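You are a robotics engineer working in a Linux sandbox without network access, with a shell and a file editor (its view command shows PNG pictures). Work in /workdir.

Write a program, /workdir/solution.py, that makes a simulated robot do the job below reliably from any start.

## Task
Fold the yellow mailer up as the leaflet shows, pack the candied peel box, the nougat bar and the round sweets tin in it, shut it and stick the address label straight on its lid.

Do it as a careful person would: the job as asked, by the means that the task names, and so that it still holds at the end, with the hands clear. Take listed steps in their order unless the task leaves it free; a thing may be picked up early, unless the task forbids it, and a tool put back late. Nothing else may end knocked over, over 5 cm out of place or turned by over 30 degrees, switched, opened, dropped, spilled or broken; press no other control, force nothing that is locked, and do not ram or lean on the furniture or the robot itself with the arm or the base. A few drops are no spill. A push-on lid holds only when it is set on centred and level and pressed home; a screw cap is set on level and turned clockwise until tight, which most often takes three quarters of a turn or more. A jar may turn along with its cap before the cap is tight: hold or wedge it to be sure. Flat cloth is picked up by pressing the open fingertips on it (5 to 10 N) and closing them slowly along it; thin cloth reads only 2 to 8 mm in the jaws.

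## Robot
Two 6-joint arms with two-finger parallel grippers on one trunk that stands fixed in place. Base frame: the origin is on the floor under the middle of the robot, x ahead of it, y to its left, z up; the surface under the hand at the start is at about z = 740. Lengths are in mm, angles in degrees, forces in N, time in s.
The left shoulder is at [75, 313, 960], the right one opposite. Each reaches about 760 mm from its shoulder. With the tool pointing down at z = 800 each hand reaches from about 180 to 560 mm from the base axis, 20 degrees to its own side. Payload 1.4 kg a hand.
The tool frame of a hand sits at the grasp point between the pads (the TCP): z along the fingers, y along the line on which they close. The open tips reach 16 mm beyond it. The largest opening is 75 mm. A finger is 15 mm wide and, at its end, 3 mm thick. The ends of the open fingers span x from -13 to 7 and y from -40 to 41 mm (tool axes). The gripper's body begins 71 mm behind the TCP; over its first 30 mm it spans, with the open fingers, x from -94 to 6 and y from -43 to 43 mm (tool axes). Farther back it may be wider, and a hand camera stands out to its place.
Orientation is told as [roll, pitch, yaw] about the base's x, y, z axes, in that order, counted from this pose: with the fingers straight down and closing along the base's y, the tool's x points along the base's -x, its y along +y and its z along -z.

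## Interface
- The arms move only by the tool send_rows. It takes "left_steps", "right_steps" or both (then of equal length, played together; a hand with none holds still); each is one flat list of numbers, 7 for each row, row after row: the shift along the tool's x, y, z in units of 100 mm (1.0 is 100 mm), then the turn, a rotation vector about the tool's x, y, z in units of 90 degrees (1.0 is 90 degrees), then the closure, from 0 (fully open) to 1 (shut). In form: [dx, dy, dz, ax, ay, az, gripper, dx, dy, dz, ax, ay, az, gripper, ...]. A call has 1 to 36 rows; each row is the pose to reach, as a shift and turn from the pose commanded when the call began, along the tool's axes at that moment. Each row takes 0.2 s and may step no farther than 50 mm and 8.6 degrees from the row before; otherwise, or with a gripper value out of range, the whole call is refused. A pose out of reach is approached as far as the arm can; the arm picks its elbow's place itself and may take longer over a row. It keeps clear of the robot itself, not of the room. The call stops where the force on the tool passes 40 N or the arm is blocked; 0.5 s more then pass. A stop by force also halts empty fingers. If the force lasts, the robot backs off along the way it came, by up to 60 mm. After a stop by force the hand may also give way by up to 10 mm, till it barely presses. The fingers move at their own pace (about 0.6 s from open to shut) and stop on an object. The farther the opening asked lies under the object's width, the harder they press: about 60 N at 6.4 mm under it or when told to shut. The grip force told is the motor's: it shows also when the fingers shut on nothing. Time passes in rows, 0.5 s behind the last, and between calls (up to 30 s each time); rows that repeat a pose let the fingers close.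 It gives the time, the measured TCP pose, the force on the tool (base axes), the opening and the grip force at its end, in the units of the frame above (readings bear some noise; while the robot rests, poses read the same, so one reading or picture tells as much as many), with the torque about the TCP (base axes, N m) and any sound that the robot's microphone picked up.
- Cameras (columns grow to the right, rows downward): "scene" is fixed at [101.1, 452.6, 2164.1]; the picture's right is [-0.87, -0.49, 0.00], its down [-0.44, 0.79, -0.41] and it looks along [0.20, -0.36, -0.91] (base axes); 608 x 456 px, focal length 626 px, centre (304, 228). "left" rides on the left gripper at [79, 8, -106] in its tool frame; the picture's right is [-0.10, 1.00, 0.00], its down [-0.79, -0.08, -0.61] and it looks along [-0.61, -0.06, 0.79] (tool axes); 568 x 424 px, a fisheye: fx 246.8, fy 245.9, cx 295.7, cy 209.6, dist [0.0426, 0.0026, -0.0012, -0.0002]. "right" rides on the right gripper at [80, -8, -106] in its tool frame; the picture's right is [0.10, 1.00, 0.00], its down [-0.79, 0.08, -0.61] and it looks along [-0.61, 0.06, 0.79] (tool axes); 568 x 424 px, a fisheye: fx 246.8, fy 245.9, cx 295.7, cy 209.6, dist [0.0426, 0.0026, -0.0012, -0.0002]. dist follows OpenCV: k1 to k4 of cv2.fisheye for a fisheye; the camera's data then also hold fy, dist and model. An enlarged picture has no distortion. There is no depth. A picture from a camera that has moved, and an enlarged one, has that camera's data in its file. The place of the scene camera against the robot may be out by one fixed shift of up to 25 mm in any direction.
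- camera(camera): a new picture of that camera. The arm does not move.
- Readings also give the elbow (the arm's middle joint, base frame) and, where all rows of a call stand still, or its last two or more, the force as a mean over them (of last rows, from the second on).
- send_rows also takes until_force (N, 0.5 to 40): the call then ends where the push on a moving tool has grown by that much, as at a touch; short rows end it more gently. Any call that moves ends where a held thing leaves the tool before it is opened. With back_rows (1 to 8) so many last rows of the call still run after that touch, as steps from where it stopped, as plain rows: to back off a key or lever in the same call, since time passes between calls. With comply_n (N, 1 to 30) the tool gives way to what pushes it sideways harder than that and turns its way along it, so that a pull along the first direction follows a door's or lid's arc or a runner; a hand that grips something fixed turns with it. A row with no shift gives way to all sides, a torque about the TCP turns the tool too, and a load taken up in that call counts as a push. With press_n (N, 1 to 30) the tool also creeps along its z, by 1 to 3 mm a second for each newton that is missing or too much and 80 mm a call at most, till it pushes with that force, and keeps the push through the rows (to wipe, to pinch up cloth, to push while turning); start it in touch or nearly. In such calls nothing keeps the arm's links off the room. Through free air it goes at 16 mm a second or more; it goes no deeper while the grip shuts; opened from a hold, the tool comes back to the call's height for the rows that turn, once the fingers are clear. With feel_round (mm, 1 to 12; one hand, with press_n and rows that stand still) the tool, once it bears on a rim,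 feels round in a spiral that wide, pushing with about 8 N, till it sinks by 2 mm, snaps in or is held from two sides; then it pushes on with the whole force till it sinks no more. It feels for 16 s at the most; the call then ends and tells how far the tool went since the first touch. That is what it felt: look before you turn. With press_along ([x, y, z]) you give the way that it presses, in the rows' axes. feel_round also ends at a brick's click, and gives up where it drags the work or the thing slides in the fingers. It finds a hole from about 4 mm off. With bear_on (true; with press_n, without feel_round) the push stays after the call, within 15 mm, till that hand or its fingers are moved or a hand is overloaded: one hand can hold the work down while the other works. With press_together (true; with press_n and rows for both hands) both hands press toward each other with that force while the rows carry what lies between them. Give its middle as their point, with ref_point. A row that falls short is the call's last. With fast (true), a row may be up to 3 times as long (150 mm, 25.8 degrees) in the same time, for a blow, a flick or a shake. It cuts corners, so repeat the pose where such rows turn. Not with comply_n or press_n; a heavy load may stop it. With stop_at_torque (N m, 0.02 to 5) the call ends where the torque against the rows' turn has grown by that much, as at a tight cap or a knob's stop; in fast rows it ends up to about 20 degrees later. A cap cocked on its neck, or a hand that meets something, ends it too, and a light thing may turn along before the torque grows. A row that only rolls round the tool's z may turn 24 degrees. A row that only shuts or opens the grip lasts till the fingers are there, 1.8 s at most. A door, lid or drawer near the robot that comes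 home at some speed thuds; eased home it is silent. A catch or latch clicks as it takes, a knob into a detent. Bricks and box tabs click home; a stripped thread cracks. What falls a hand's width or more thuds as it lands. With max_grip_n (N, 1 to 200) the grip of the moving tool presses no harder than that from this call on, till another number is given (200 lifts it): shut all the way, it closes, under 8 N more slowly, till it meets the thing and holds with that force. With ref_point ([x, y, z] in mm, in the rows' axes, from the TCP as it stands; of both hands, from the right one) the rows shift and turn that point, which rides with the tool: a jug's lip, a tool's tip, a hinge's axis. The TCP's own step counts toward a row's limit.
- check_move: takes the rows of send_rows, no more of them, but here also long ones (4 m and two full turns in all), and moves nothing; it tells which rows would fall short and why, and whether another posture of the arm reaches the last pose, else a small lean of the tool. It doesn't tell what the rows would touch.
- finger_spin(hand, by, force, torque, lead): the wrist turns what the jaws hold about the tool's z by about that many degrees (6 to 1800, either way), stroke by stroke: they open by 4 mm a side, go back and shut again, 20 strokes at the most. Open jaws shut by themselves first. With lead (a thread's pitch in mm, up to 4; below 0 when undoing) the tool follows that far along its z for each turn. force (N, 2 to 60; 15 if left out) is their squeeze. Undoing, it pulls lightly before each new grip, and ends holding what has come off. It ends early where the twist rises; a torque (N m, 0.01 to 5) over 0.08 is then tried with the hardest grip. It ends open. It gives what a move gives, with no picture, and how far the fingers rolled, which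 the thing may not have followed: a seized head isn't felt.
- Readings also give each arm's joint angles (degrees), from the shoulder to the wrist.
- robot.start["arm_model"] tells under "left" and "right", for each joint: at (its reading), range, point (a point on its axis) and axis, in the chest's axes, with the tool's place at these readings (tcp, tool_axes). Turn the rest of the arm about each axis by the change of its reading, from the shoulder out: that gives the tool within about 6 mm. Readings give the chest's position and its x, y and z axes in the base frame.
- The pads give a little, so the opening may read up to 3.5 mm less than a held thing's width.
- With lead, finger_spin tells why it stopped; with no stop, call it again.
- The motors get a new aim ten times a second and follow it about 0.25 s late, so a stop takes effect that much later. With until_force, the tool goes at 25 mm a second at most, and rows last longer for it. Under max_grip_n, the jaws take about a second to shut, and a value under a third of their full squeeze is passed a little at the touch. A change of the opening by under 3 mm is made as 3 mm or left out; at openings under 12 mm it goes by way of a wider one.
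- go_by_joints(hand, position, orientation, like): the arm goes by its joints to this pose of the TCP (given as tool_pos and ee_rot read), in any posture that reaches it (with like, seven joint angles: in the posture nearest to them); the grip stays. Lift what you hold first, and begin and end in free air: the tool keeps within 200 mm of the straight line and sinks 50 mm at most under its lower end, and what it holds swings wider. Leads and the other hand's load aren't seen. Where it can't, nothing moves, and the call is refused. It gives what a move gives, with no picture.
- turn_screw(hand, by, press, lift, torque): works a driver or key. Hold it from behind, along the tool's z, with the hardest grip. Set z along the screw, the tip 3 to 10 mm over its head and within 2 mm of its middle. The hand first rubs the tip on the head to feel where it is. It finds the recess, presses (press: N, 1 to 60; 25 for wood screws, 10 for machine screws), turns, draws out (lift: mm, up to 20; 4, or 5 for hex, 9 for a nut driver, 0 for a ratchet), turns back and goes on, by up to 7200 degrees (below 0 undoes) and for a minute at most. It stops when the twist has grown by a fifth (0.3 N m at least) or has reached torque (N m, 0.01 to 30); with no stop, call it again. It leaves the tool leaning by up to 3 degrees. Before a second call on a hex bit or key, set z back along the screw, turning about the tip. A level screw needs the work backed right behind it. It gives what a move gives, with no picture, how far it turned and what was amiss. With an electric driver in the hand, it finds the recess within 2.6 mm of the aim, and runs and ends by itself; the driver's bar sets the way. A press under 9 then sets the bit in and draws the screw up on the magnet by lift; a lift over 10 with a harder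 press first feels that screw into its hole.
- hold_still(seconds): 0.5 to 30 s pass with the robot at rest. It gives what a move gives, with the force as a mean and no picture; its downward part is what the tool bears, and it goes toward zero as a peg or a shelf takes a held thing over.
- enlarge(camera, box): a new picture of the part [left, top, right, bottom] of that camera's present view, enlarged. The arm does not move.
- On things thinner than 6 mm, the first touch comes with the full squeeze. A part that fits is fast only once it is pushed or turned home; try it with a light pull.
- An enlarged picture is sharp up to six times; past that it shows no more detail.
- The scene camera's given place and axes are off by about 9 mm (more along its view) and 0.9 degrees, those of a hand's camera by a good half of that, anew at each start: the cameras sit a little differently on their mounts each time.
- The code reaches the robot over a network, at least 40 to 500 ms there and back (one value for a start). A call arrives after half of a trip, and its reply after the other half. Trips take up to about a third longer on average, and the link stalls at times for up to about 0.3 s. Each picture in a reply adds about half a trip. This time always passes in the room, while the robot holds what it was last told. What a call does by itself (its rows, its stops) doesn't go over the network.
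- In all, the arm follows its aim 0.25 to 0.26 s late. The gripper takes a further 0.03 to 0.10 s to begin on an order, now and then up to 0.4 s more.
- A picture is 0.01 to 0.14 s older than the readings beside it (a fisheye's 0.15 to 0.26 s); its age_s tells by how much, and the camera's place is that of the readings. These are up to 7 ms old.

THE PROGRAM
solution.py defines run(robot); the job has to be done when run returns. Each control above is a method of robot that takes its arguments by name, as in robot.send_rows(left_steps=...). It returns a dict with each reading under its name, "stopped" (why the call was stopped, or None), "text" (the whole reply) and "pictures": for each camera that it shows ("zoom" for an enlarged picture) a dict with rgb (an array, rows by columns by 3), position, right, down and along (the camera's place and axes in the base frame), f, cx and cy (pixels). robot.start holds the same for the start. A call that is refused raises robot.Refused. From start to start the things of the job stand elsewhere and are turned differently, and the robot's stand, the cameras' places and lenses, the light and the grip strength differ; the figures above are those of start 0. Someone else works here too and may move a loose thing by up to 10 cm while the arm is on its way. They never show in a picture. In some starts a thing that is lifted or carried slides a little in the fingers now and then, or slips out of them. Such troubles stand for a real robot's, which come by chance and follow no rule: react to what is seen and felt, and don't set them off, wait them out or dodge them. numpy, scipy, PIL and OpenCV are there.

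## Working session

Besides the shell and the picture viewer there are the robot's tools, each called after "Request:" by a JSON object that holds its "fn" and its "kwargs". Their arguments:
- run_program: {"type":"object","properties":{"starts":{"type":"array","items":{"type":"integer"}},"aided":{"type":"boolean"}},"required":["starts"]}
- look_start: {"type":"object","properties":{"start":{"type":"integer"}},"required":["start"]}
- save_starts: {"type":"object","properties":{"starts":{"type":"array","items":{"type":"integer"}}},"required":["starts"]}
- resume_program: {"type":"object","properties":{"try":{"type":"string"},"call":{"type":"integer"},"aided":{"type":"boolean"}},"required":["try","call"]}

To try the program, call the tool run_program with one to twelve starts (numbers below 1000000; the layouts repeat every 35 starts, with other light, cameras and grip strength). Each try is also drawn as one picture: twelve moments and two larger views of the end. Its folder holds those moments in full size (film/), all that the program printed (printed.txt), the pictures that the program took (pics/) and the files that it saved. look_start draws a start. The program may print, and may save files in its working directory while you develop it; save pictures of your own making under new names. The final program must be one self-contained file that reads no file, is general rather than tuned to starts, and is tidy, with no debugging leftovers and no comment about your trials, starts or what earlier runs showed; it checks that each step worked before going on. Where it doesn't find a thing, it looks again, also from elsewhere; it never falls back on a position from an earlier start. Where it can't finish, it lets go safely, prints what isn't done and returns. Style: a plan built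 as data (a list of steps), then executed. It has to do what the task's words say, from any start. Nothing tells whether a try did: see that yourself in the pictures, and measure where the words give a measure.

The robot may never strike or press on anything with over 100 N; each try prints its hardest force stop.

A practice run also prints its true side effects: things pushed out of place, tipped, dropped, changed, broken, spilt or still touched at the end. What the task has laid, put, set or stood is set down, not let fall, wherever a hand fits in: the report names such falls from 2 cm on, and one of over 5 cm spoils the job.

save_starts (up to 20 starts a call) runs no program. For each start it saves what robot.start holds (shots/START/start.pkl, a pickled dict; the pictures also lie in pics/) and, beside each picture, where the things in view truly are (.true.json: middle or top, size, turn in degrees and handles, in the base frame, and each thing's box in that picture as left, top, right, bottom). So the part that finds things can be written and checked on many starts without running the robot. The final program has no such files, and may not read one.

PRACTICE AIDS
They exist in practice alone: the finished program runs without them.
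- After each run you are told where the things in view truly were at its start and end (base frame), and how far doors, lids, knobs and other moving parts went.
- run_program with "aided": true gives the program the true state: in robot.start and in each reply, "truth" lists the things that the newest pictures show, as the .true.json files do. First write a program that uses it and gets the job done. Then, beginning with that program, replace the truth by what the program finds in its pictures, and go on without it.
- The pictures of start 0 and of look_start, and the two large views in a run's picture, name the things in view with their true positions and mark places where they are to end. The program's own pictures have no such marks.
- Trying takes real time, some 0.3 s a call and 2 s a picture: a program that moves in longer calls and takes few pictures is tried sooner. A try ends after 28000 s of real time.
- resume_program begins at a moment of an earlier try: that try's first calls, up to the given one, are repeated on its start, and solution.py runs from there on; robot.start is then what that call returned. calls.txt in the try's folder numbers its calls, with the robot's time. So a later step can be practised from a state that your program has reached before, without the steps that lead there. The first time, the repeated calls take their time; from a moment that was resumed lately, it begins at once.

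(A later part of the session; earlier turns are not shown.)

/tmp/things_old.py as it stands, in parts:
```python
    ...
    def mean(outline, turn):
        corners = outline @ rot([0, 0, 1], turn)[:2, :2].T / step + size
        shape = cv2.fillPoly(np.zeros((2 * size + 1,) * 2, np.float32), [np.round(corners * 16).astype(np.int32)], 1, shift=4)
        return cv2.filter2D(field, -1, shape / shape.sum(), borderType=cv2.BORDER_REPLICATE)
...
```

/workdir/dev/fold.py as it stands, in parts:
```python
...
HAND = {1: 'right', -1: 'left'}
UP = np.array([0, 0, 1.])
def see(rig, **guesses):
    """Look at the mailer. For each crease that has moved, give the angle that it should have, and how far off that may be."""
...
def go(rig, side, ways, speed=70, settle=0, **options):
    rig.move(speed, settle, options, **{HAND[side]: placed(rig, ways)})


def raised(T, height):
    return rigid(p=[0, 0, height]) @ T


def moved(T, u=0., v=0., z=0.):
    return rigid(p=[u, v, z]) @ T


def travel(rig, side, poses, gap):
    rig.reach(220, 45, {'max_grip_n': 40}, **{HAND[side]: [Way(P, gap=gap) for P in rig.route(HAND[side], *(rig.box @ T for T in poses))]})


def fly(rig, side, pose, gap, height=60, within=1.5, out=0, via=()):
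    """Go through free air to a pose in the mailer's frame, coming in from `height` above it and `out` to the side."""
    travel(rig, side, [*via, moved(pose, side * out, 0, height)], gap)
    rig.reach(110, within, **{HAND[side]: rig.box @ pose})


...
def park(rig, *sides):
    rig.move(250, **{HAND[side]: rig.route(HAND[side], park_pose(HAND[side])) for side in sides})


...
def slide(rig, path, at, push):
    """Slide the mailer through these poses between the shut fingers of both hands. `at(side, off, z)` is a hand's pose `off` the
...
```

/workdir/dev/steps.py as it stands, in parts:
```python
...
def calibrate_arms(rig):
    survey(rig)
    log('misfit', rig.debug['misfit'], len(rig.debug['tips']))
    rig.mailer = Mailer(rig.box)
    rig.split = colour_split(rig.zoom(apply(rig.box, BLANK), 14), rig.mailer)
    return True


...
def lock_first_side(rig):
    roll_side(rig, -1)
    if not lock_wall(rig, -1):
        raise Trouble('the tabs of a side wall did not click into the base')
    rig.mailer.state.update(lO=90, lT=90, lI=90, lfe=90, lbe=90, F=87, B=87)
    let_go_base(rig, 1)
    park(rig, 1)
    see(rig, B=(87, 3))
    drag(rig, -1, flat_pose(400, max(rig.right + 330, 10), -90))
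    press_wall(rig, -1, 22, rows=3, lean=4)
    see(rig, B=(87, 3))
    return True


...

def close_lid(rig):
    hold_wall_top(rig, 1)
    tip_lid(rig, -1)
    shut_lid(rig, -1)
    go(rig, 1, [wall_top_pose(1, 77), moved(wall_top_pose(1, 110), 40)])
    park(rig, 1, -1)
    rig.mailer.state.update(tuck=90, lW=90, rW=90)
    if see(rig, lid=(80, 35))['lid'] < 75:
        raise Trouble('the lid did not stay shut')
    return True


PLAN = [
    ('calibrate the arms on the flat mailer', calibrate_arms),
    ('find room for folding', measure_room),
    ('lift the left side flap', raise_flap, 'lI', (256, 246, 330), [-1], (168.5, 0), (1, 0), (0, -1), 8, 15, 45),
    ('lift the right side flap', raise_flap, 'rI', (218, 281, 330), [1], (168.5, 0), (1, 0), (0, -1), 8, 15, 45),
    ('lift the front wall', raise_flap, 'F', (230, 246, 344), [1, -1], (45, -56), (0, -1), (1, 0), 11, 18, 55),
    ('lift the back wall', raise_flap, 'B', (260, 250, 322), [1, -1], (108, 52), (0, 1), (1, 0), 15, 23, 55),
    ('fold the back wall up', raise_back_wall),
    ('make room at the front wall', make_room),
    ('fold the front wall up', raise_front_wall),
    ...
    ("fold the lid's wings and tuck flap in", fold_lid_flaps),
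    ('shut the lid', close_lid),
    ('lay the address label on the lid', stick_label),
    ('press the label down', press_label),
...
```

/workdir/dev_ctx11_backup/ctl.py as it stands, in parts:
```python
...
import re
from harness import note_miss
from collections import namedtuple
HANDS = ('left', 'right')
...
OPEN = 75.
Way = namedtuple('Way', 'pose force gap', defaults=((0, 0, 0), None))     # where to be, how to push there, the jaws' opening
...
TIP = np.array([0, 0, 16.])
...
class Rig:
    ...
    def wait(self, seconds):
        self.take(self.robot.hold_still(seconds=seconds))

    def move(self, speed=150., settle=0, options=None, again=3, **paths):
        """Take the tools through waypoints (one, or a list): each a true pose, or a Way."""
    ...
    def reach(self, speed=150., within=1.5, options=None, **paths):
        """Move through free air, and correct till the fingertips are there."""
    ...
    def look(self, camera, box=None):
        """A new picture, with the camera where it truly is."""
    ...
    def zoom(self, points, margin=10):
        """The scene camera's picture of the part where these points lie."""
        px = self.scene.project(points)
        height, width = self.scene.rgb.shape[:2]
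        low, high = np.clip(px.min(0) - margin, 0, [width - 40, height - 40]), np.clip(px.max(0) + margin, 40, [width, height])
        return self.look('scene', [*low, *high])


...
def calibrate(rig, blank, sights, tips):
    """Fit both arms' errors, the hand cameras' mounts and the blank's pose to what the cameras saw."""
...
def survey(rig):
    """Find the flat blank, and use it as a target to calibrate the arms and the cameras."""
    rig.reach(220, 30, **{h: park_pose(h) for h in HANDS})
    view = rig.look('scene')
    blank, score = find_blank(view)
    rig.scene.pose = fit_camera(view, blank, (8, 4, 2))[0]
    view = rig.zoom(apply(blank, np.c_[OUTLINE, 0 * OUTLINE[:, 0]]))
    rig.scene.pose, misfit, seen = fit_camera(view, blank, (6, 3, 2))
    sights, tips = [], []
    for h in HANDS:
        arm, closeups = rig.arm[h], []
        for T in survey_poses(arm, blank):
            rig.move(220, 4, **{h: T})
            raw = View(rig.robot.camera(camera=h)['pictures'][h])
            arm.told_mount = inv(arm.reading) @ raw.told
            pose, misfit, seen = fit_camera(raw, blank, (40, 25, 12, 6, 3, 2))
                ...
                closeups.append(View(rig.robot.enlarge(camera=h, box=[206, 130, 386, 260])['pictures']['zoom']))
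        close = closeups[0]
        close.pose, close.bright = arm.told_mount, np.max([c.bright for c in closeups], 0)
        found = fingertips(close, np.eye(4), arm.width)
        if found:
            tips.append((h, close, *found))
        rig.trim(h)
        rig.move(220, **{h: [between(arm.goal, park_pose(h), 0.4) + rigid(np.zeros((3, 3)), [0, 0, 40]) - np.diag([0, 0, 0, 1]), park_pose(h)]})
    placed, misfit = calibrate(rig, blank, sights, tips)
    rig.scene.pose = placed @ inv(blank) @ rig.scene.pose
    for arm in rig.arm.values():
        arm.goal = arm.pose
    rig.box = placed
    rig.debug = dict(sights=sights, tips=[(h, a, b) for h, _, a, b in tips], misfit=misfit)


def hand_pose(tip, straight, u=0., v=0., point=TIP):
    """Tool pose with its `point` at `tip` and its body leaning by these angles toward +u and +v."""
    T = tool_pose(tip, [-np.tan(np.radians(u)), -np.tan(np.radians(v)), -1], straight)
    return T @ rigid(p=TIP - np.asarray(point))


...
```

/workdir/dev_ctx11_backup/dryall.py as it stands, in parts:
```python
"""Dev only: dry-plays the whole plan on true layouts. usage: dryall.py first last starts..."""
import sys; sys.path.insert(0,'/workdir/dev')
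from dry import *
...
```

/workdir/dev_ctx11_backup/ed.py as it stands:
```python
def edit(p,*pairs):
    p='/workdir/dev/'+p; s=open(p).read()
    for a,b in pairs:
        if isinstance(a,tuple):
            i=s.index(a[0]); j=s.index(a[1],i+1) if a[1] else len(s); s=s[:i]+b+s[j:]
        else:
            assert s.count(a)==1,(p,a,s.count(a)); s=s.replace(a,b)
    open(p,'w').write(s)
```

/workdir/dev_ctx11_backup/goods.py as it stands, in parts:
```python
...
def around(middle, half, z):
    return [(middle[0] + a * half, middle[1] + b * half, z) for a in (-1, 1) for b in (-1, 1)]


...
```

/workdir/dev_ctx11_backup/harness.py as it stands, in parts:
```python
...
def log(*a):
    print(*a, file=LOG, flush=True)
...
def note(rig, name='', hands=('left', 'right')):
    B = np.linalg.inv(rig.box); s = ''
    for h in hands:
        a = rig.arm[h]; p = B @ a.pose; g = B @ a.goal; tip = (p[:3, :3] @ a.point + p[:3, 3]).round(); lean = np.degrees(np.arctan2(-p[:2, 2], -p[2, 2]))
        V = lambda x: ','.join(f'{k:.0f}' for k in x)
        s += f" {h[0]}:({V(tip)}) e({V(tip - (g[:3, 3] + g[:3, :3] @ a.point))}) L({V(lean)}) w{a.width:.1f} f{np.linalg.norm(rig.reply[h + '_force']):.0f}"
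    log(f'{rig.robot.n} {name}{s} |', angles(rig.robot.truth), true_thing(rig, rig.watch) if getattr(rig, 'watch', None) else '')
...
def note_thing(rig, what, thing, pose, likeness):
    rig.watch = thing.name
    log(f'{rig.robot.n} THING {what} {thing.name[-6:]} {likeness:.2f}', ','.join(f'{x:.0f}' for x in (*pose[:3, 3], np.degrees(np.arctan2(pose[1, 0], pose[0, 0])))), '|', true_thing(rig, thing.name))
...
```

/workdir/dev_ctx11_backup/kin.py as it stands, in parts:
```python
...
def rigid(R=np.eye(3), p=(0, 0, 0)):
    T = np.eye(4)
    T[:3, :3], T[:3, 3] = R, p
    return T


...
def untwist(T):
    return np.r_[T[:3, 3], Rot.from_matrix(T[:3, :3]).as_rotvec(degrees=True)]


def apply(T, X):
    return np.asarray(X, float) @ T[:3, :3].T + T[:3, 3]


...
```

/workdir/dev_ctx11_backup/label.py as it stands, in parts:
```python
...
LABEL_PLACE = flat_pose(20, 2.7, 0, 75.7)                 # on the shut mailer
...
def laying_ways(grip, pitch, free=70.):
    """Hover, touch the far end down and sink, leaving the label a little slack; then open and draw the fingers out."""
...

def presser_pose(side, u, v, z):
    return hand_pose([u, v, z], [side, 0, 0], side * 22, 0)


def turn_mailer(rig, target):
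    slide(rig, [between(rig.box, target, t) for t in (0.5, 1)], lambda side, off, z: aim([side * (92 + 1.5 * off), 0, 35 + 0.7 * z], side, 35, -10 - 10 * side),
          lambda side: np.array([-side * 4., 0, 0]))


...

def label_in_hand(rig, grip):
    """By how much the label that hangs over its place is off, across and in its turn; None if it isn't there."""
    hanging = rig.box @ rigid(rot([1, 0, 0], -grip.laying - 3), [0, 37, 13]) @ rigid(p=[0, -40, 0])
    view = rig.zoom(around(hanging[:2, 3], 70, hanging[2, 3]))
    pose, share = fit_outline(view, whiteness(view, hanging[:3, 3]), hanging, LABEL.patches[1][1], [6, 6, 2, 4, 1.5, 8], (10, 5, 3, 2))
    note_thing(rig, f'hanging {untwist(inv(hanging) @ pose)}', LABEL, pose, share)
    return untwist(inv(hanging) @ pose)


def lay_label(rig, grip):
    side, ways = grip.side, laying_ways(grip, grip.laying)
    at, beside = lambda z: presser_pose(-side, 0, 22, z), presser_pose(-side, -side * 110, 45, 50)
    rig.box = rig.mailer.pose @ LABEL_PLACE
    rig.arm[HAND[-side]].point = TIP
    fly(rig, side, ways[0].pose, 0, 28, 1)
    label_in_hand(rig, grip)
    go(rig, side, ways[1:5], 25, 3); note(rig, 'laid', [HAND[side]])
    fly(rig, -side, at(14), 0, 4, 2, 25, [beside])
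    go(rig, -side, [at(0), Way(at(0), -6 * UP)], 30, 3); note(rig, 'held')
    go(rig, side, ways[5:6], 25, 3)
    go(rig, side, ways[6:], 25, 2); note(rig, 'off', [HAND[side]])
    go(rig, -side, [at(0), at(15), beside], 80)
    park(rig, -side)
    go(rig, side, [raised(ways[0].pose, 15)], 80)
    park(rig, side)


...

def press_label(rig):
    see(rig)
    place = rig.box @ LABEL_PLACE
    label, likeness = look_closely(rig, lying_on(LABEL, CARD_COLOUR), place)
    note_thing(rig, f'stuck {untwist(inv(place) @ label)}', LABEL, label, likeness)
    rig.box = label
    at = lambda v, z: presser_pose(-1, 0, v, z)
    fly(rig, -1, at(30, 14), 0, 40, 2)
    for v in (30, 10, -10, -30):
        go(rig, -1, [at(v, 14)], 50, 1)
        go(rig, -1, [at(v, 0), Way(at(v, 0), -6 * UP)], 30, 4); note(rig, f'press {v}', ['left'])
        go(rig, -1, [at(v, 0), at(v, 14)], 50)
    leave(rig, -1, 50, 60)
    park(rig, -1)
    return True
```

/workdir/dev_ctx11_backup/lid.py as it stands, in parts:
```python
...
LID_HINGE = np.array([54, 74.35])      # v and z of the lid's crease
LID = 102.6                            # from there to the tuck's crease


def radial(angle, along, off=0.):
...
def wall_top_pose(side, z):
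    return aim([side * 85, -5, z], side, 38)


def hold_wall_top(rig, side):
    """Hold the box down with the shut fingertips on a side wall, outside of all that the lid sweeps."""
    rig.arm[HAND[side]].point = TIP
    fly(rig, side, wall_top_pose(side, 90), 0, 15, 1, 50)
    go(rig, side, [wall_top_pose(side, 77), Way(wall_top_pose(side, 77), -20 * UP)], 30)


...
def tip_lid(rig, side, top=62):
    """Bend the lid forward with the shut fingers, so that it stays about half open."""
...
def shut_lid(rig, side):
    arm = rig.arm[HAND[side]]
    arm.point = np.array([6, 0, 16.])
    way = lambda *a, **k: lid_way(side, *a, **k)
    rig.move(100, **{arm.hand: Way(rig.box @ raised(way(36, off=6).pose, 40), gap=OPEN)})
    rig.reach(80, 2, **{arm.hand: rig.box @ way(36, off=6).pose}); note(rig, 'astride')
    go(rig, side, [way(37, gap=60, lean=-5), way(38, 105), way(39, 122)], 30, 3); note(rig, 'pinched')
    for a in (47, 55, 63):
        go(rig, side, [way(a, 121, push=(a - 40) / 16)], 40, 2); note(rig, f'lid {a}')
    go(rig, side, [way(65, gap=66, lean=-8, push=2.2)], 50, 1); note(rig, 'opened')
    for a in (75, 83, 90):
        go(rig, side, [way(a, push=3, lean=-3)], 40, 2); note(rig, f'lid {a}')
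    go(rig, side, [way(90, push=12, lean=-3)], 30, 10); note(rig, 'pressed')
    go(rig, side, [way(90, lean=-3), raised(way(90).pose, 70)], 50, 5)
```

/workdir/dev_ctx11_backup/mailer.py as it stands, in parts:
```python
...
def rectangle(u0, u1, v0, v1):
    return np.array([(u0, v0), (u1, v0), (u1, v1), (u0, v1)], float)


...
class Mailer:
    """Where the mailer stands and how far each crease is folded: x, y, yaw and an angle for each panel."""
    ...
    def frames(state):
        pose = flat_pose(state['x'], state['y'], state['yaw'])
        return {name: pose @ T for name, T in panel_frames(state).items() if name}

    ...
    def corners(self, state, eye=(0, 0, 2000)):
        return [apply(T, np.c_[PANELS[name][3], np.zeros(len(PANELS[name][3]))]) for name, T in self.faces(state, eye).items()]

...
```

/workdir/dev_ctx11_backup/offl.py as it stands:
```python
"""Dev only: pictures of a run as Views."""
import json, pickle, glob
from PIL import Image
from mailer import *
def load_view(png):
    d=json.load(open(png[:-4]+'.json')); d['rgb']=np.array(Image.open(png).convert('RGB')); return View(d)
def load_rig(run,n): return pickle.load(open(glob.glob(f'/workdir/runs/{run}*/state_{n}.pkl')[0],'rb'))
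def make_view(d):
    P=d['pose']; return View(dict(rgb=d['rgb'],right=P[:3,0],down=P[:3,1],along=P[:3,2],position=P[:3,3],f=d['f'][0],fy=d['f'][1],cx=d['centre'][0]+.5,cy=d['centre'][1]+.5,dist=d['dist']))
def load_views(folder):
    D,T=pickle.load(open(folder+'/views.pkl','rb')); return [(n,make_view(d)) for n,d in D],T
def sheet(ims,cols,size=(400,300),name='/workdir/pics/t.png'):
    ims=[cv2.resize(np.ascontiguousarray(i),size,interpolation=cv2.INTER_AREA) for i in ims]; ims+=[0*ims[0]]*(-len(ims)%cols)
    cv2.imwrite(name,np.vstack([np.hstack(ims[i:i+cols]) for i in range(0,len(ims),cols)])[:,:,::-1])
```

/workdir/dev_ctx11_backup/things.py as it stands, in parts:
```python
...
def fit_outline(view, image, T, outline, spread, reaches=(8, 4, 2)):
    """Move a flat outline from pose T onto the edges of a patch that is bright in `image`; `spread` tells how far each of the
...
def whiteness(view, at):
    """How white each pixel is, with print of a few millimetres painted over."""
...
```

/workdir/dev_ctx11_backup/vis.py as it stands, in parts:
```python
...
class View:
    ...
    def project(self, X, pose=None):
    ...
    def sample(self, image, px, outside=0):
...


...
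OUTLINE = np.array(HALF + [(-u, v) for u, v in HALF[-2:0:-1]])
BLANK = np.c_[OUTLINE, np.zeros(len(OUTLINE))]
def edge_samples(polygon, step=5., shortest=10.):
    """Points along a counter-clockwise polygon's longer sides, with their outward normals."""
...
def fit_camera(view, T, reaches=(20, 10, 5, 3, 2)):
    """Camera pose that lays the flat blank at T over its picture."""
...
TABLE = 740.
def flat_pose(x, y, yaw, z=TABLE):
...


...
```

```bash
cd /workdir && cat dev/things.py dev/goods.py; sed -n '60,200p' dev/vis.py | grep -A3 '^def '
```

```text
from mailer import *


def circle(u, v, radius):
    turns = np.linspace(0, 2 * np.pi, 24, endpoint=False)
    return np.c_[u + radius * np.cos(turns), v + radius * np.sin(turns)]


# How a thing looks from above: patches of colour, each painted over those before it. The first is its surroundings, the second its
# outline, and a patch without a colour may look anyhow. `top` is its height over the table, `depth` that of its sides.
Thing = namedtuple('Thing', 'name top depth patches')
BOARD_COLOUR, CARD_COLOUR = (200, 170, 130), (195, 148, 22)
NOUGAT = Thing('nougat bar', 26, 17, [
    (BOARD_COLOUR, rectangle(-59, 59, -26, 26)), ((228, 215, 198), rectangle(-50, 50, -17, 17)), ((55, 130, 50), rectangle(-50, -34.7, -17, 17)),
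    ((228, 215, 105), circle(-42.3, 0, 5.5)), ((190, 160, 142), rectangle(-22.5, 38, -1.3, 10)), ((195, 183, 165), rectangle(-12, 27, -12, -6))])
PEEL = Thing('candied peel box', 26, 17, [
    (BOARD_COLOUR, rectangle(-47, 47, -34, 34)), ((52, 122, 62), rectangle(-38, 38, -25, 25)), ((110, 160, 90), rectangle(-33, -10, -8, 11)),
    ((228, 195, 45), circle(-17.4, -3.5, 7.5)), ((135, 172, 135), rectangle(-5, 34, 0, 10)), ((100, 152, 105), rectangle(2, 27, -10, -5))])
TIN = Thing('round sweets tin', 26, 17, [
    (BOARD_COLOUR, circle(0, 0, 35.5)), ((190, 36, 34), circle(0, 0, 26.5)), ((228, 205, 105), circle(0, 5.7, 11.4)),
    ((212, 125, 118), rectangle(-15, 15, -16.7, -10.5))])
BOARD = Thing('board', 9, 9, [
    ((175, 130, 85), rectangle(-91, 91, -136, 136)), (BOARD_COLOUR, rectangle(-75, 75, -120, 120)), (None, rectangle(-57, 57, -110, 104))])
LABEL = Thing('address label', 75, 0, [
    ((66, 68, 76), rectangle(-54, 54, -5, 92)), ((232, 228, 228), rectangle(-30, 30, -40, 40)), ((215, 150, 150), rectangle(-24, 24, 25.5, 34)),
    ((195, 190, 190), rectangle(-25, 22, -6, 7)), ((150, 147, 147), rectangle(-20.5, 20.5, -34, -15.5))])


def lying_on(thing, colour):
    outline = thing.patches[1][1]
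    return thing._replace(patches=[(colour, outline * (1 + 5 / np.abs(outline).max(0))), *thing.patches[1:]])


def tones(rgb):
    """Colours as ratios, which light and a camera's cast only shift."""
    r, g, b = np.moveaxis(np.log(np.asarray(rgb, np.float32) + 20), -1, 0)
    return np.stack([r - g, b - g, 0.6 * g], -1)


def portrait(thing, step, turn=0., eye=(0, 0, 1)):
    """The thing's top as a picture, and which of its pixels count: not those in which an eye over there sees its sides."""
    size = int(max(np.linalg.norm(outline, axis=1).max() for _, outline in thing.patches) / step) + 1
    outline = thing.patches[1][1]
    sides = cv2.convexHull(np.vstack([outline, outline + thing.depth * np.array(eye[:2]) / eye[2]]).astype(np.float32))[:, 0]
    picture, counts = np.full((6 * size + 3, 6 * size + 3, 3), thing.patches[0][0], np.float32), np.zeros((6 * size + 3,) * 2, np.float32)
    for k, (colour, patch) in enumerate([thing.patches[0], (thing.patches[1][0], sides), *thing.patches[1:]]):
        corners = [np.round((patch @ rot([0, 0, 1], turn)[:2, :2].T * 3 / step + 3 * size + 1) * 16).astype(np.int32)]
        cv2.fillPoly(counts, corners, float(bool(colour) and k != 1), shift=4)
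        cv2.fillPoly(picture, corners, colour or thing.patches[1][0], shift=4)
    picture, counts = (cv2.resize(x, None, fx=1 / 3, fy=1 / 3, interpolation=cv2.INTER_AREA) for x in (picture, counts))
    return tones(cv2.GaussianBlur(picture, (0, 0), 0.7)), counts


def spot(view, thing, middle, half, turns=range(0, 360, 6), step=3.):
    """Where round `middle` the picture looks most like the thing."""
    plane = flat_pose(*middle, 0, TABLE + thing.top)
    field, best = tones(top_view(view, blurred(view, plane[:3, 3], 0.5 * step), plane, (half, half), step)), (-np.inf,)
    for turn in turns:
        model, counts = portrait(thing, step, turn, (view.pose[:3, 3] - plane[:3, 3]) @ rot([0, 0, 1], turn))
        counts /= counts.sum()
        model -= np.tensordot(counts, model, 2)
        shared = sum(cv2.filter2D(field[..., c], -1, counts * model[..., c]) for c in range(3))
        spread = cv2.filter2D(np.sum(field ** 2, 2), -1, counts) - np.sum(cv2.filter2D(field, -1, counts) ** 2, 2)
        _, score, _, at = cv2.minMaxLoc(2 * shared / (spread + np.sum(counts[..., None] * model ** 2)))
        best = max(best, (score, *(np.array(at) * step - half), turn))
    return plane @ flat_pose(*best[1:], 0)


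def blurred(view, at, width):
    return cv2.GaussianBlur(view.rgb.astype(np.float32), (0, 0), max(width * view.f[0] / np.linalg.norm(at - view.pose[:3, 3]), 0.4))


def fit_thing(view, thing, pose, rise=0.):
    """Lay the thing's portrait on the picture, starting from this pose; its height may change by about `rise`.
    Gives the pose of its top and the likeness, which is 1 at best."""
    for step in (3., 1.2):
        model, counts = portrait(thing, step, 0, apply(inv(pose), view.pose[:3, 3]))
        points = np.c_[(np.argwhere(counts > 0.5)[:, ::-1] - len(counts) // 2) * step, np.zeros(np.sum(counts > 0.5))][None]
        model, field = model[counts > 0.5] - model[counts > 0.5].mean(0), tones(blurred(view, pose[:3, 3], 0.6 * step))

        def placed(x):
            return pose @ twist([10 * x[0], 10 * x[1], rise * x[2], 0, 0, 10 * x[3]])

        def colours(x):
            seen = view.sample(field, view.project(apply(placed(x), points)))[0]
            return seen - seen.mean(0)
        x = np.zeros(4)
        for _ in range(7):
            seen = colours(x)
            slopes = np.array([np.ravel(colours(x + d) - colours(x - d)) / 0.2 for d in 0.1 * np.eye(4)] + [np.ravel(model * c) for c in np.eye(3)])
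            x -= np.clip(np.linalg.solve(slopes @ slopes.T + 1e-3 * len(seen) * np.diag([1, 1, 1, 1, 1e-3, 1e-3, 1e-3]) / 20, slopes @ seen.ravel())[:4], -0.4, 0.4)
        pose, seen = placed(x), colours(x)
    return pose, 2 * np.sum(seen * model) / (np.sum(seen ** 2) + np.sum(model ** 2))


def fit_outline(view, image, T, outline, spread, reaches=(8, 4, 2)):
    """Move a flat outline from pose T onto the edges of a patch that is bright in `image`; `spread` tells how far each of the
    six ways may go. Gives the pose and the share of the outline that was met."""
    p, n, _ = edge_samples(outline, 2.5, 0.)
    X, N, spread, x = np.c_[p, 0 * p[:, 0]], np.c_[n, 0 * n[:, 0]], np.array(spread, float), np.zeros(6)
    for reach in reaches:
        pose, ts = T @ twist(x * spread), np.arange(-reach - 1.5, reach + 1.51, 0.25)
        values = view.sample(image, view.project(apply(pose, X[:, None] + ts[None, :, None] * N[:, None])))
        drop = values[:, 3:-9] - values[:, 9:-3]
        k = np.argmax(drop, 1).clip(1, drop.shape[1] - 2)
        a, b, c = (drop[np.arange(len(k)), k + i] for i in (-1, 0, 1))
        t = ts[k + 6] + 0.125 * np.clip((a - c) / np.minimum(a - 2 * b + c, -1e-6), -2, 2)
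        ok = (b > 0.35 * np.percentile(b, 80)) & (b >= np.maximum(a, c))
        edge = view.project(apply(pose, X + t[:, None] * N))[ok]
        along = (view.project(apply(pose, X + np.cross([0, 0, 1], N))) - view.project(apply(pose, X)))[ok]
        across = along[:, ::-1] * [1, -1] / np.sum(along ** 2, 1, keepdims=True)
        fit = least_squares(lambda x: np.r_[np.sum((view.project(apply(T @ twist(x * spread), X[ok])) - edge) * across, 1), x * 0.5],
                            x, loss='cauchy', f_scale=reach / 4, max_nfev=8)
        x = fit.x
    return T @ twist(x * spread), np.sum(np.abs(fit.fun[:-6]) < 0.8) / len(X)


def whiteness(view, at):
    """How white each pixel is, with print of a few millimetres painted over."""
    size = int(2.5 * view.f[0] / np.linalg.norm(at - view.pose[:3, 3])) * 2 + 3
    white = cv2.GaussianBlur(view.rgb.astype(np.float32), (0, 0), 0.7).min(2)
    return cv2.morphologyEx(white, cv2.MORPH_CLOSE, cv2.getStructuringElement(cv2.MORPH_ELLIPSE, (size, size)))
from lid import *
from things import *

LIKE = 0.58        # the likeness from which on a thing counts as seen


def swung(hand, angle, reach=0., lean=0.):
    """The parking pose, turned outward round the shoulder."""
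    shoulder = np.array([60, -300 * SIDE[hand], 0])
    T = hand_pose(apply(park_pose(hand), TIP) + [reach, 0, 20] - shoulder, [-1, 0, 0], -lean)
    return rigid(rot(UP, -SIDE[hand] * angle), shoulder) @ T


def around(middle, half, z):
    return [(middle[0] + a * half, middle[1] + b * half, z) for a in (-1, 1) for b in (-1, 1)]


def look_closely(rig, thing, pose):
    return fit_thing(rig.zoom(around(pose[:2, 3], max(np.abs(thing.patches[0][1]).max(), 75) + 15, pose[2, 3])), thing, pose)


def find(rig, thing, side):
    """The pose of a thing's top on this side of the table. Where it isn't seen, the arm there moves out of the way, and at last looks itself."""
    hand, middle = HAND[side], (430, -350 * side)
    for camera, pose in [('scene', swung(hand, 35)), ('scene', swung(hand, -65)), (hand, swung(hand, -30, 70, 15)), (hand, swung(hand, 10, 70, 15))]:
        rig.move(250, 3, **{hand: rig.route(hand, pose)})
        view = rig.zoom(around(middle, 260, TABLE), 0) if camera == 'scene' else rig.look(hand)
        pose, likeness = fit_thing(view, thing, spot(view, thing, middle, 350))
        if camera == 'scene' and likeness > LIKE - 0.15:
            pose, likeness = look_closely(rig, thing, pose)
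        note_thing(rig, f'find {camera}', thing, pose, likeness)
        if likeness > LIKE:
            return pose
    raise Trouble(f'the {thing.name} is not to be seen')


# How a thing is packed: its width in the jaws, the turns at which they fit on it, how far from its middle they take it, and where
# its foot goes in the mailer.
Good = namedtuple('Good', 'thing width turns ahead place')
SWEETS_TIN = Good(TIN, 53, range(0, 360, 15), 0, flat_pose(35, -5, -90, CARD + 3) @ rigid(rot([1, 0, 0], 8)))
PEEL_BOX = Good(PEEL, 50, (0, 180), 7, flat_pose(-28, 2, -90, CARD) @ rigid(rot([1, 0, 0], -2)))
NOUGAT_BAR = Good(NOUGAT, 34, (0, 180), 0, flat_pose(3, -5, 180, CARD + 17))


def holding_pose(good, z=0.):
    """The hand on a thing that is `z` above where it stands; it leans so that its fingers go into the mailer."""
    return hand_pose([good.ahead, 0, 6.5 + z], [1, 0, 0], 28)


def beside_mailer(good):
    """Where the hand passes on its way to and from the open mailer, clear of the lid's wing."""
    T = good.place @ holding_pose(good)
    return moved(T, *(np.array([-215, -20, 115]) - apply(T, TIP)))


def in_mailer(rig, pose):
    return bool(np.all(np.abs(apply(inv(rig.mailer.pose), pose[:3, 3])[:2]) < [66, 42]))


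def holds(rig, good):
    return abs(rig.arm['left'].width - good.width + 1) < 5


def pick_up(rig, good, pose):
    """Look at a thing from above, feel for what it stands on, and lift it; tells whether the jaws have it."""
    arm, thing, gap = rig.arm['left'], good.thing, min(good.width + 22, OPEN)
    foot = lambda turn: pose @ flat_pose(0, 0, turn, -thing.depth)

    def spare(turn):
        poses = [foot(turn) @ holding_pose(good, z) for z in (0, 100)]
        free = min(min(arm.margin(T), clearance(T, gap, rig.mailer.pose, (-140, -56, 0), (140, 60, 245))) for T in poses)
        return min(free, 22) - 4 * foot(turn)[0, 0]
    turn = max(good.turns, key=spare)
    rig.box, arm.point = foot(turn), TIP
    fly(rig, -1, holding_pose(good, 60), gap, 40, 3)
    rig.wait(0.5)
    view, yaw = rig.look('left'), int(untwist(pose)[5])
    pose, likeness = fit_thing(view, thing, spot(view, thing, pose[:2, 3], 90, range(yaw - 12, yaw + 13, 6)), 6)
    note_thing(rig, 'hover', thing, pose, likeness)
    if likeness > LIKE:
        rig.box = foot(turn)
        rig.reach(70, 1.5, left=[rig.box @ holding_pose(good, z) for z in (40, 24)])
        go(rig, -1, [Way(holding_pose(good, -4), -3 * UP)], 30, 3)
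        height = apply(inv(rig.box), arm.tip)[2] - 3
        note(rig, 'down', ['left'])
        if height < 13:
            rig.box = raised(rig.box, height)
            go(rig, -1, [holding_pose(good)], 30, 2)
            go(rig, -1, [Way(holding_pose(good), gap=0)], 30, 6, max_grip_n=5)
            note(rig, 'shut', ['left'])
            if not holds(rig, good):
                go(rig, -1, [Way(holding_pose(good), gap=OPEN)], 30, 3)
    go(rig, -1, [holding_pose(good, 30), holding_pose(good, 100)], 80)
    return arm.gap == 0 and holds(rig, good)


def put_in(rig, good):
    """Carry a thing over the mailer's wall, set it down inside and let go."""
    arm = rig.arm['left']
    at = lambda z, v=0.: moved(good.place @ holding_pose(good), 0, v, z)
    high = 98 - good.place[2, 3]
    rig.box = rig.mailer.pose
    rig.move(160, left=rig.route('left', rig.box @ beside_mailer(good)))
    if holds(rig, good):
        see(rig)
        rig.reach(110, 1.5, left=[rig.box @ T for T in (at(high + 8, -12), at(high - 8, -3))])
        note(rig, 'over', ['left'])
        if holds(rig, good):
            go(rig, -1, [at(14)], 55, 1)
            go(rig, -1, [Way(at(-1), -2 * UP)], 25, 3)
            note(rig, 'set', ['left'])
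            sunk = np.clip((inv(rig.box) @ arm.pose - at(0))[2, 3], -4, 20)
            go(rig, -1, [at(sunk)], 25)
            go(rig, -1, [Way(at(sunk), gap=good.width + 7)], 25, 4)
            note(rig, 'open', ['left'])
            go(rig, -1, [at(30 + sunk)], 35)
        go(rig, -1, [at(high - 8, -3), at(high + 8, -12), beside_mailer(good)], 110)
    go(rig, -1, [Way(beside_mailer(good), gap=OPEN)])


def pack(rig, good):
    pose = find(rig, good.thing, -1)
    if in_mailer(rig, pose):
        return True
    if not pick_up(rig, good, pose):
        return False
    put_in(rig, good)
    park(rig, -1)
    see(rig)
    thing = lying_on(good.thing, CARD_COLOUR)
    view = rig.zoom(around(rig.box[:2, 3], 100, TABLE + 20))
    pose, likeness = fit_thing(view, thing, spot(view, thing._replace(top=good.place[2, 3] + thing.depth), rig.box[:2, 3], 100))
    note_thing(rig, 'packed', thing, pose, likeness)
    return likeness > LIKE - 0.15 and in_mailer(rig, pose)
def blank_samples():
    p, n, ids = edge_samples(OUTLINE)
    slit = (np.abs(np.abs(p[:, 1]) - 55.5) < 3) & (np.abs(p[:, 0]) < 138)
    tab = (np.abs(p[:, 0]) > 237) & (np.abs(np.abs(p[:, 1]) - 28) < 13)
--
def find_edges(view, pose, X, N, reach):
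    """Where yellow ends near each model point: pixels, image normals and which were found."""
    px = view.project(X, pose)
    along = view.project(X + np.cross([0, 0, 1.], N), pose) - px
--
def fit_camera(view, T, reaches=(20, 10, 5, 3, 2)):
    """Camera pose that lays the flat blank at T over its picture."""
    X, N, _ = blank_samples()
    X, N = apply(T, X), N @ T[:3, :3].T
--
def flat_pose(x, y, yaw, z=TABLE):
    return rigid(rot([0, 0, 1], yaw), [x, y, z])


def top_view(view, image, T, half, step):
    """The picture as seen from straight above on the plane z = 0 of T; rows run along v, columns along u."""
    uu, vv = np.meshgrid(np.arange(-half[0], half[0] + 1e-6, step), np.arange(-half[1], half[1] + 1e-6, step))
    return view.sample(image, view.project(apply(T, np.stack([uu, vv, 0 * uu], -1))))
--
def find_blank(view):
    """Pose of the flat blank by its outline, and how well it matches (0 to 1)."""
    step, half, size = 5., 650, 330
    field = top_view(view, view.yellow * (view.bright > 60), flat_pose(400, 0, 0, TABLE + CARD), (half, half), step)
--
def fingertips(view, tool, width):
    """The two fingertips in a hand camera's picture: model points (tool axes) and their pixels."""
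    tips = np.array([[6, s * (width / 2 + 1), 16] for s in (-1, 1)])
    guess = view.project(apply(tool, tips))
```

```bash
cd /workdir && python3 - <<'E'
import sys; sys.path.insert(0,'/workdir/dev')
from ed import edit
edit('lid.py',
("LID = 102.6                            # from there to the tuck's crease\n",
"LID = 102.6                            # from there to the tuck's crease\nLID_PRINT = rectangle(-70.5, 70.5, 132.3, 224.3)\n"),
(("    go(rig, side, [way(90, push=12",None),
'''    go(rig, side, [way(90, lean=-3), raised(way(90).pose, 70)], 50)


def presser_pose(side, u, v, z):
    return hand_pose([u, v, z], [side, 0, 0], side * 22, 0)


def press_lid_home(rig, side, force):
    at = lambda z: presser_pose(side, 0, -39, 75.7 + z)
    rig.arm[HAND[side]].point = TIP
    fly(rig, side, at(42), 0, 30, 1.5, 60)
    go(rig, side, [at(22), Way(at(0), -2 * UP), Way(at(0), -force * UP)], 30, 4)
    rig.wait(12); note(rig, 'pressed', [HAND[side]])
    go(rig, side, [Way(at(0), -2 * UP), at(10), at(45)], 40)


def printed_lid(view, state):
    """The mailer's state with the lid's angle and the place at which the frame printed on the lid lies best on the picture."""
    size = int(1.6 * view.f[0] / (view.pose[2, 3] - TABLE)) * 2 + 3
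    lines = cv2.morphologyEx(view.yellow, cv2.MORPH_BLACKHAT, np.ones((size, size)))
    points = np.pad(edge_samples(LID_PRINT, 6.)[0], ((0, 0), (0, 1)))
    shifts = np.array([(x, y, 0) for x in np.arange(-4, 4.1, 0.8) for y in np.arange(-4, 4.1, 0.8)])
    fits = []
    for lid in range(30, 93, 2):
        for yaw in state['yaw'] + np.arange(-2, 2.1, 0.8):
            at = apply(Mailer.frames({**state, 'B': 90.5, 'lid': lid, 'yaw': yaw})['lid'], points)
            scores = np.minimum(view.sample(lines, view.project(at + shifts[:, None])), 0.4).mean(1)
            fits.append((scores.max(), lid, yaw, *shifts[scores.argmax(), :2]))
    score, lid, yaw, x, y = max(fits)
    log('lid', round(score, 2), lid, x.round(1), y.round(1), (yaw - state['yaw']).round(1))
    return {**state, 'lid': lid, 'yaw': yaw, 'x': state['x'] + x, 'y': state['y'] + y} if score > 0.12 else state


def see_lid(rig, angle, span):
    see(rig, lid=(angle, span))
    rig.mailer.state = printed_lid(rig.zoom(np.vstack(rig.mailer.corners(rig.mailer.state)), 6), rig.mailer.state)
    rig.box = rig.mailer.pose
    return rig.mailer.state['lid']
'''))
edit('label.py',
(("def presser_pose","def turn_mailer"),""),
(("def label_in_hand","    fly(rig, -side, at(14)"),
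'''def label_in_hand(rig, grip):
    """How the far end of the label that hangs over its place is shifted and turned from where it should be; None if it isn't there."""
    end = rigid(p=[0, 37, 13])
    hanging = rig.box @ end @ rigid(rot([1, 0, 0], -grip.laying - 3)) @ rigid(p=[0, -40, 0])
    view = rig.zoom(around(hanging[:2, 3], 70, hanging[2, 3]))
    pose, share = fit_outline(view, whiteness(view, hanging[:3, 3]), hanging, LABEL.patches[1][1], [6, 6, 2, 4, 1.5, 8], (14, 7, 3, 2))
    seen = inv(rig.box) @ pose @ rigid(p=[0, 40, 0])
    off = flat_pose(*seen[:2, 3], np.degrees(np.arctan2(seen[1, 0], seen[0, 0])), end[2, 3]) @ inv(end)
    note_thing(rig, f'hanging {untwist(off)}', LABEL, pose, share)
    return off if share > 0.4 else None


def lay_label(rig, grip):
    side, ways = grip.side, laying_ways(grip, grip.laying)
    at, beside = lambda z: presser_pose(-side, 0, 22, z), presser_pose(-side, -side * 110, 45, 50)
    rig.box = rig.mailer.pose @ LABEL_PLACE
    rig.arm[HAND[-side]].point = TIP
    fly(rig, side, ways[0].pose, 0, 28, 1)
    off = label_in_hand(rig, grip)
    if off is not None:
        ways = [way._replace(pose=inv(off) @ way.pose) for way in ways]
        rig.reach(40, 1, **{HAND[side]: rig.box @ ways[0].pose})
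        label_in_hand(rig, grip)
    go(rig, side, ways[1:5], 25, 3); note(rig, 'laid', [HAND[side]])
'''),
("    park(rig, 1)\n    see(rig)\n","    park(rig, 1)\n    see_lid(rig, 90, 3)\n"),
("        see(rig)\n        cost","        see_lid(rig, 90, 3)\n        cost"),
("def press_label(rig):\n    see(rig)","def press_label(rig):\n    see_lid(rig, 90, 3)"),
("    park(rig, -1)\n    return True","    park(rig, -1)\n    rig.look('scene')\n    return True"))
edit('steps.py',
(("def close_lid","PLAN = ["),
'''def close_lid(rig):
    hold_wall_top(rig, 1)
    if rig.mailer.state['lid'] < 25:
        tip_lid(rig, -1)
    shut_lid(rig, -1)
    go(rig, 1, [wall_top_pose(1, 77), moved(wall_top_pose(1, 110), 40)])
    park(rig, 1, -1)
    rig.mailer.state.update(tuck=95, lW=90, rW=90)
    return see_lid(rig, 75, 35) > 65


def latch_lid(rig):
    for force in (28, 33):
        press_lid_home(rig, -1, force)
        park(rig, -1)
        if see_lid(rig, 85, 12) > 85:
            return True
    return False


'''),
("    ('shut the lid', close_lid),\n","    ('tuck the lid in', close_lid),\n    ('press the lid home', latch_lid),\n"),
(("    survey(rig)\n","    log('misfit'"),"    if not survey(rig):\n        return False\n"))
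edit('lid.py',
("    rig.move(100, **{arm.hand: Way(rig.box @ raised(way(36, off=6).pose, 40), gap=OPEN)})\n","    travel(rig, side, [raised(way(36, off=6).pose, 45)], OPEN)\n"))
edit('ctl.py',
('to calibrate the arms and the cameras."""','to calibrate the arms and the cameras; tells whether it lay still and was seen well."""'),
("    placed, misfit = calibrate(rig, blank, sights, tips)\n",
'''    view = rig.zoom(apply(blank, BLANK))
    pose, _, still = fit_camera(view, blank, (6, 3, 2))
    shift = np.abs(view.project(apply(blank, BLANK), pose) - view.project(apply(blank, BLANK))).max()
    log('survey', score, met.sum(), still.sum(), shift, len(sights))
    if shift > 3 or still.sum() < 0.7 * met.sum() or min(sum(s[0] == h for s in sights) for h in HANDS) < 3:
        return False
    placed, misfit = calibrate(rig, blank, sights, tips)
'''),
("    view = rig.zoom(apply(blank, np.c_[OUTLINE, 0 * OUTLINE[:, 0]]))\n    rig.scene.pose, misfit, seen = fit","    view = rig.zoom(apply(blank, BLANK))\n    rig.scene.pose, _, met = fit"),
("misfit=misfit)\n","misfit=misfit)\n    return True\n"),
("import note_miss","import note_miss, log"))
from offl import *
from lid import *
import time
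for f in ('0477_first','0499_last'):
    d,st,_,split,T=pickle.load(open(f'runs/062_start2/view_{f}_scene.pkl','rb'))
    t=time.time(); printed_lid(make_view(d),st); print(time.time()-t)
for n in (440,474,487,519):
    d,st,_,split,T=pickle.load(open(f'runs/061_start2/see_0{n}.pkl','rb')); printed_lid(make_view(d),st)
E
cat dev/dryall.py
```

```text
lid 0.4 76 -1.6 0.8 0.4
0.09724092483520508
lid 0.4 92 -1.6 0.8 0.4
0.09395313262939453
lid 0.04 38 2.4 2.4 0.4
lid 0.4 76 -1.6 0.8 0.4
lid 0.4 74 -3.2 -0.8 -1.2
lid 0.35 78 -2.4 -0.8 -1.2
"""Dev only: dry-plays the whole plan on true layouts. usage: dryall.py first last starts..."""
import sys; sys.path.insert(0,'/workdir/dev')
from dry import *
import harness
harness.note_thing = harness.note_sight = lambda *a, **k: None
import fold, goods, label, steps, things
from stats import truth
def play(n, first=1, last=99, show=False):
    T=truth(n); P=lambda name,z: flat_pose(*T[name]['centre'][:2],T[name]['yaw'],TABLE+z)
    m=T['yellow mailer']; r=Dry(*m['centre'][:2],m['yaw'],quiet=True,near=3)
    W={g.name:P(g.name,g.top) for g in (things.TIN,things.PEEL,things.NOUGAT,things.LABEL)}; W['board']=flat_pose(*T['candied peel box']['centre'][:2],T['round sweets tin']['yaw'],TABLE+9)
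    r.blocks={'feeder':(W['address label']@rigid(p=[0,43,-38]),[60,59,37]),'board':(W['board']@rigid(p=[0,0,-4.5]),[75,120,4.5])}
    def find(rig,thing,side):
        rig.move(250,3,**{fold.HAND[side]:rig.route(fold.HAND[side],goods.swung(fold.HAND[side],35))}); return W[thing.name]
    def locate(rig,*s): return 1
    for mod in (fold,goods,label,steps):
        mod.find=find; mod.locate=locate; mod.spot=lambda v,t,mid,*a: W[t.name] if np.linalg.norm(W[t.name][:2,3]-mid)<5 else flat_pose(*mid,0); mod.fit_thing=lambda v,t,p,*a:(p,1.); mod.holds=lambda *a:True
        mod.fit_outline=lambda v,i,T,*a:(T,1.); mod.whiteness=lambda *a:None
    peel=fold.peel; steps.peel=lambda *a:(peel(*a),True)[1]; label.log=lambda *a: out.append(' '.join(map(str,a)))
    r.look=r.zoom=lambda *a:None; real=r.play; out=[]
    def quick(rows,settle,options):
        r.clicks += any(x[-1].force[2] < -26 for x in rows.values())
        for h in rows: r.arm[h].goal,r.arm[h].force,r.arm[h].gap=rows[h][-1]; r.arm[h].q=arm_joints(h,r.arm[h].goal)
    for k,(what,step,*args) in list(enumerate(steps.PLAN))[1:last+1]:
        def wrapped(*a):
            (real if k>=first else quick)(*a)
            for arm in r.arm.values(): arm.width=70
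        r.play=wrapped; r.quiet=not(show and k>=first)
        step(r,*args)
        bad=' '.join(f'{key}={v:.0f}@{w}' for key,(v,w) in sorted(r.worst.items()) if v<(8 if key!='table' else 2) and not(key=='board' and 'pick' in w))
        if bad: out.append(f'[{k}] {bad}')
        r.worst={}
    print(n,round(r.left-r.right),f'{r.time:.0f}s',' | '.join(out))
if __name__=='__main__':
    for n in sys.argv[3:]: play(int(n.rstrip('s')),int(sys.argv[1]),int(sys.argv[2]),n.endswith('s'))
```

```bash
cd /workdir && python3 - <<'E'
import sys; sys.path.insert(0,'/workdir/dev')
from ed import edit
edit('lid.py',("np.minimum(view.sample(lines, view.project(at + shifts[:, None])), 0.4).mean(1)","view.sample(lines, view.project(at + shifts[:, None])).mean(1)"),("score > 0.12","score > 0.2"))
edit('dryall.py',("import fold, goods","import lid; lid.printed_lid=lambda v,s:s\nimport fold, goods"))
from offl import *
from lid import *
for f in ('0477_first','0499_last'):
    d,st,_,split,T=pickle.load(open(f'runs/062_start2/view_{f}_scene.pkl','rb'))
    printed_lid(make_view(d),st)
for n in (440,474,487,519):
    d,st,_,split,T=pickle.load(open(f'runs/061_start2/see_0{n}.pkl','rb')); printed_lid(make_view(d),st)
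E
time python3 dev/dryall.py 1 30 3 2>&1 | tail -5 | cut -c1-600; cp /tmp/sol_full.py solution.py; cat solution.py; python3 dev/fake.py 9 2>&1 | tail -5 | cut -c1-200
```

```text
lid 0.61 76 -1.6 1.6 0.4
lid 0.65 90 -1.6 1.6 -0.4
lid 0.04 38 2.4 2.4 0.4
lid 0.62 76 -1.6 1.6 0.4
lid 0.59 74 -3.2 -0.0 -1.2
lid 0.51 78 -3.2 -0.8 -1.2
room 251.58872195286978 -326.0 725.0676837407166
3 578 973s grip 98.5585912608235 Grip(side=1, turn=15, camera=1, taking=48, laying=36) 0
import sys; sys.path.insert(0,'/workdir/dev')
from steps import *
from harness import execute
def run(robot):
    execute(robot,Rig,PLAN)
  File "/workdir/dev/fold.py", line 22, in see
    raise Trouble('the mailer is not to be seen')
ctl.Trouble: the mailer is not to be seen


real	0m26.792s
user	0m26.961s
sys	0m0.036s
```

```bash
cd /workdir && grep -h "survey\|^==" log.txt /tmp/*/log.txt /tmp/log.txt 2>/dev/null | head -4
```

```text
survey 0.37021076679229736 53 60 1.1436492494654544 11
== 0 calibrate the arms on the flat mailer call 45 t=74.10000000000001 box=435,34,-83,t0
== 1 find room for folding call 59 t=90.50000000000001 box=435,34,-83,t0
```

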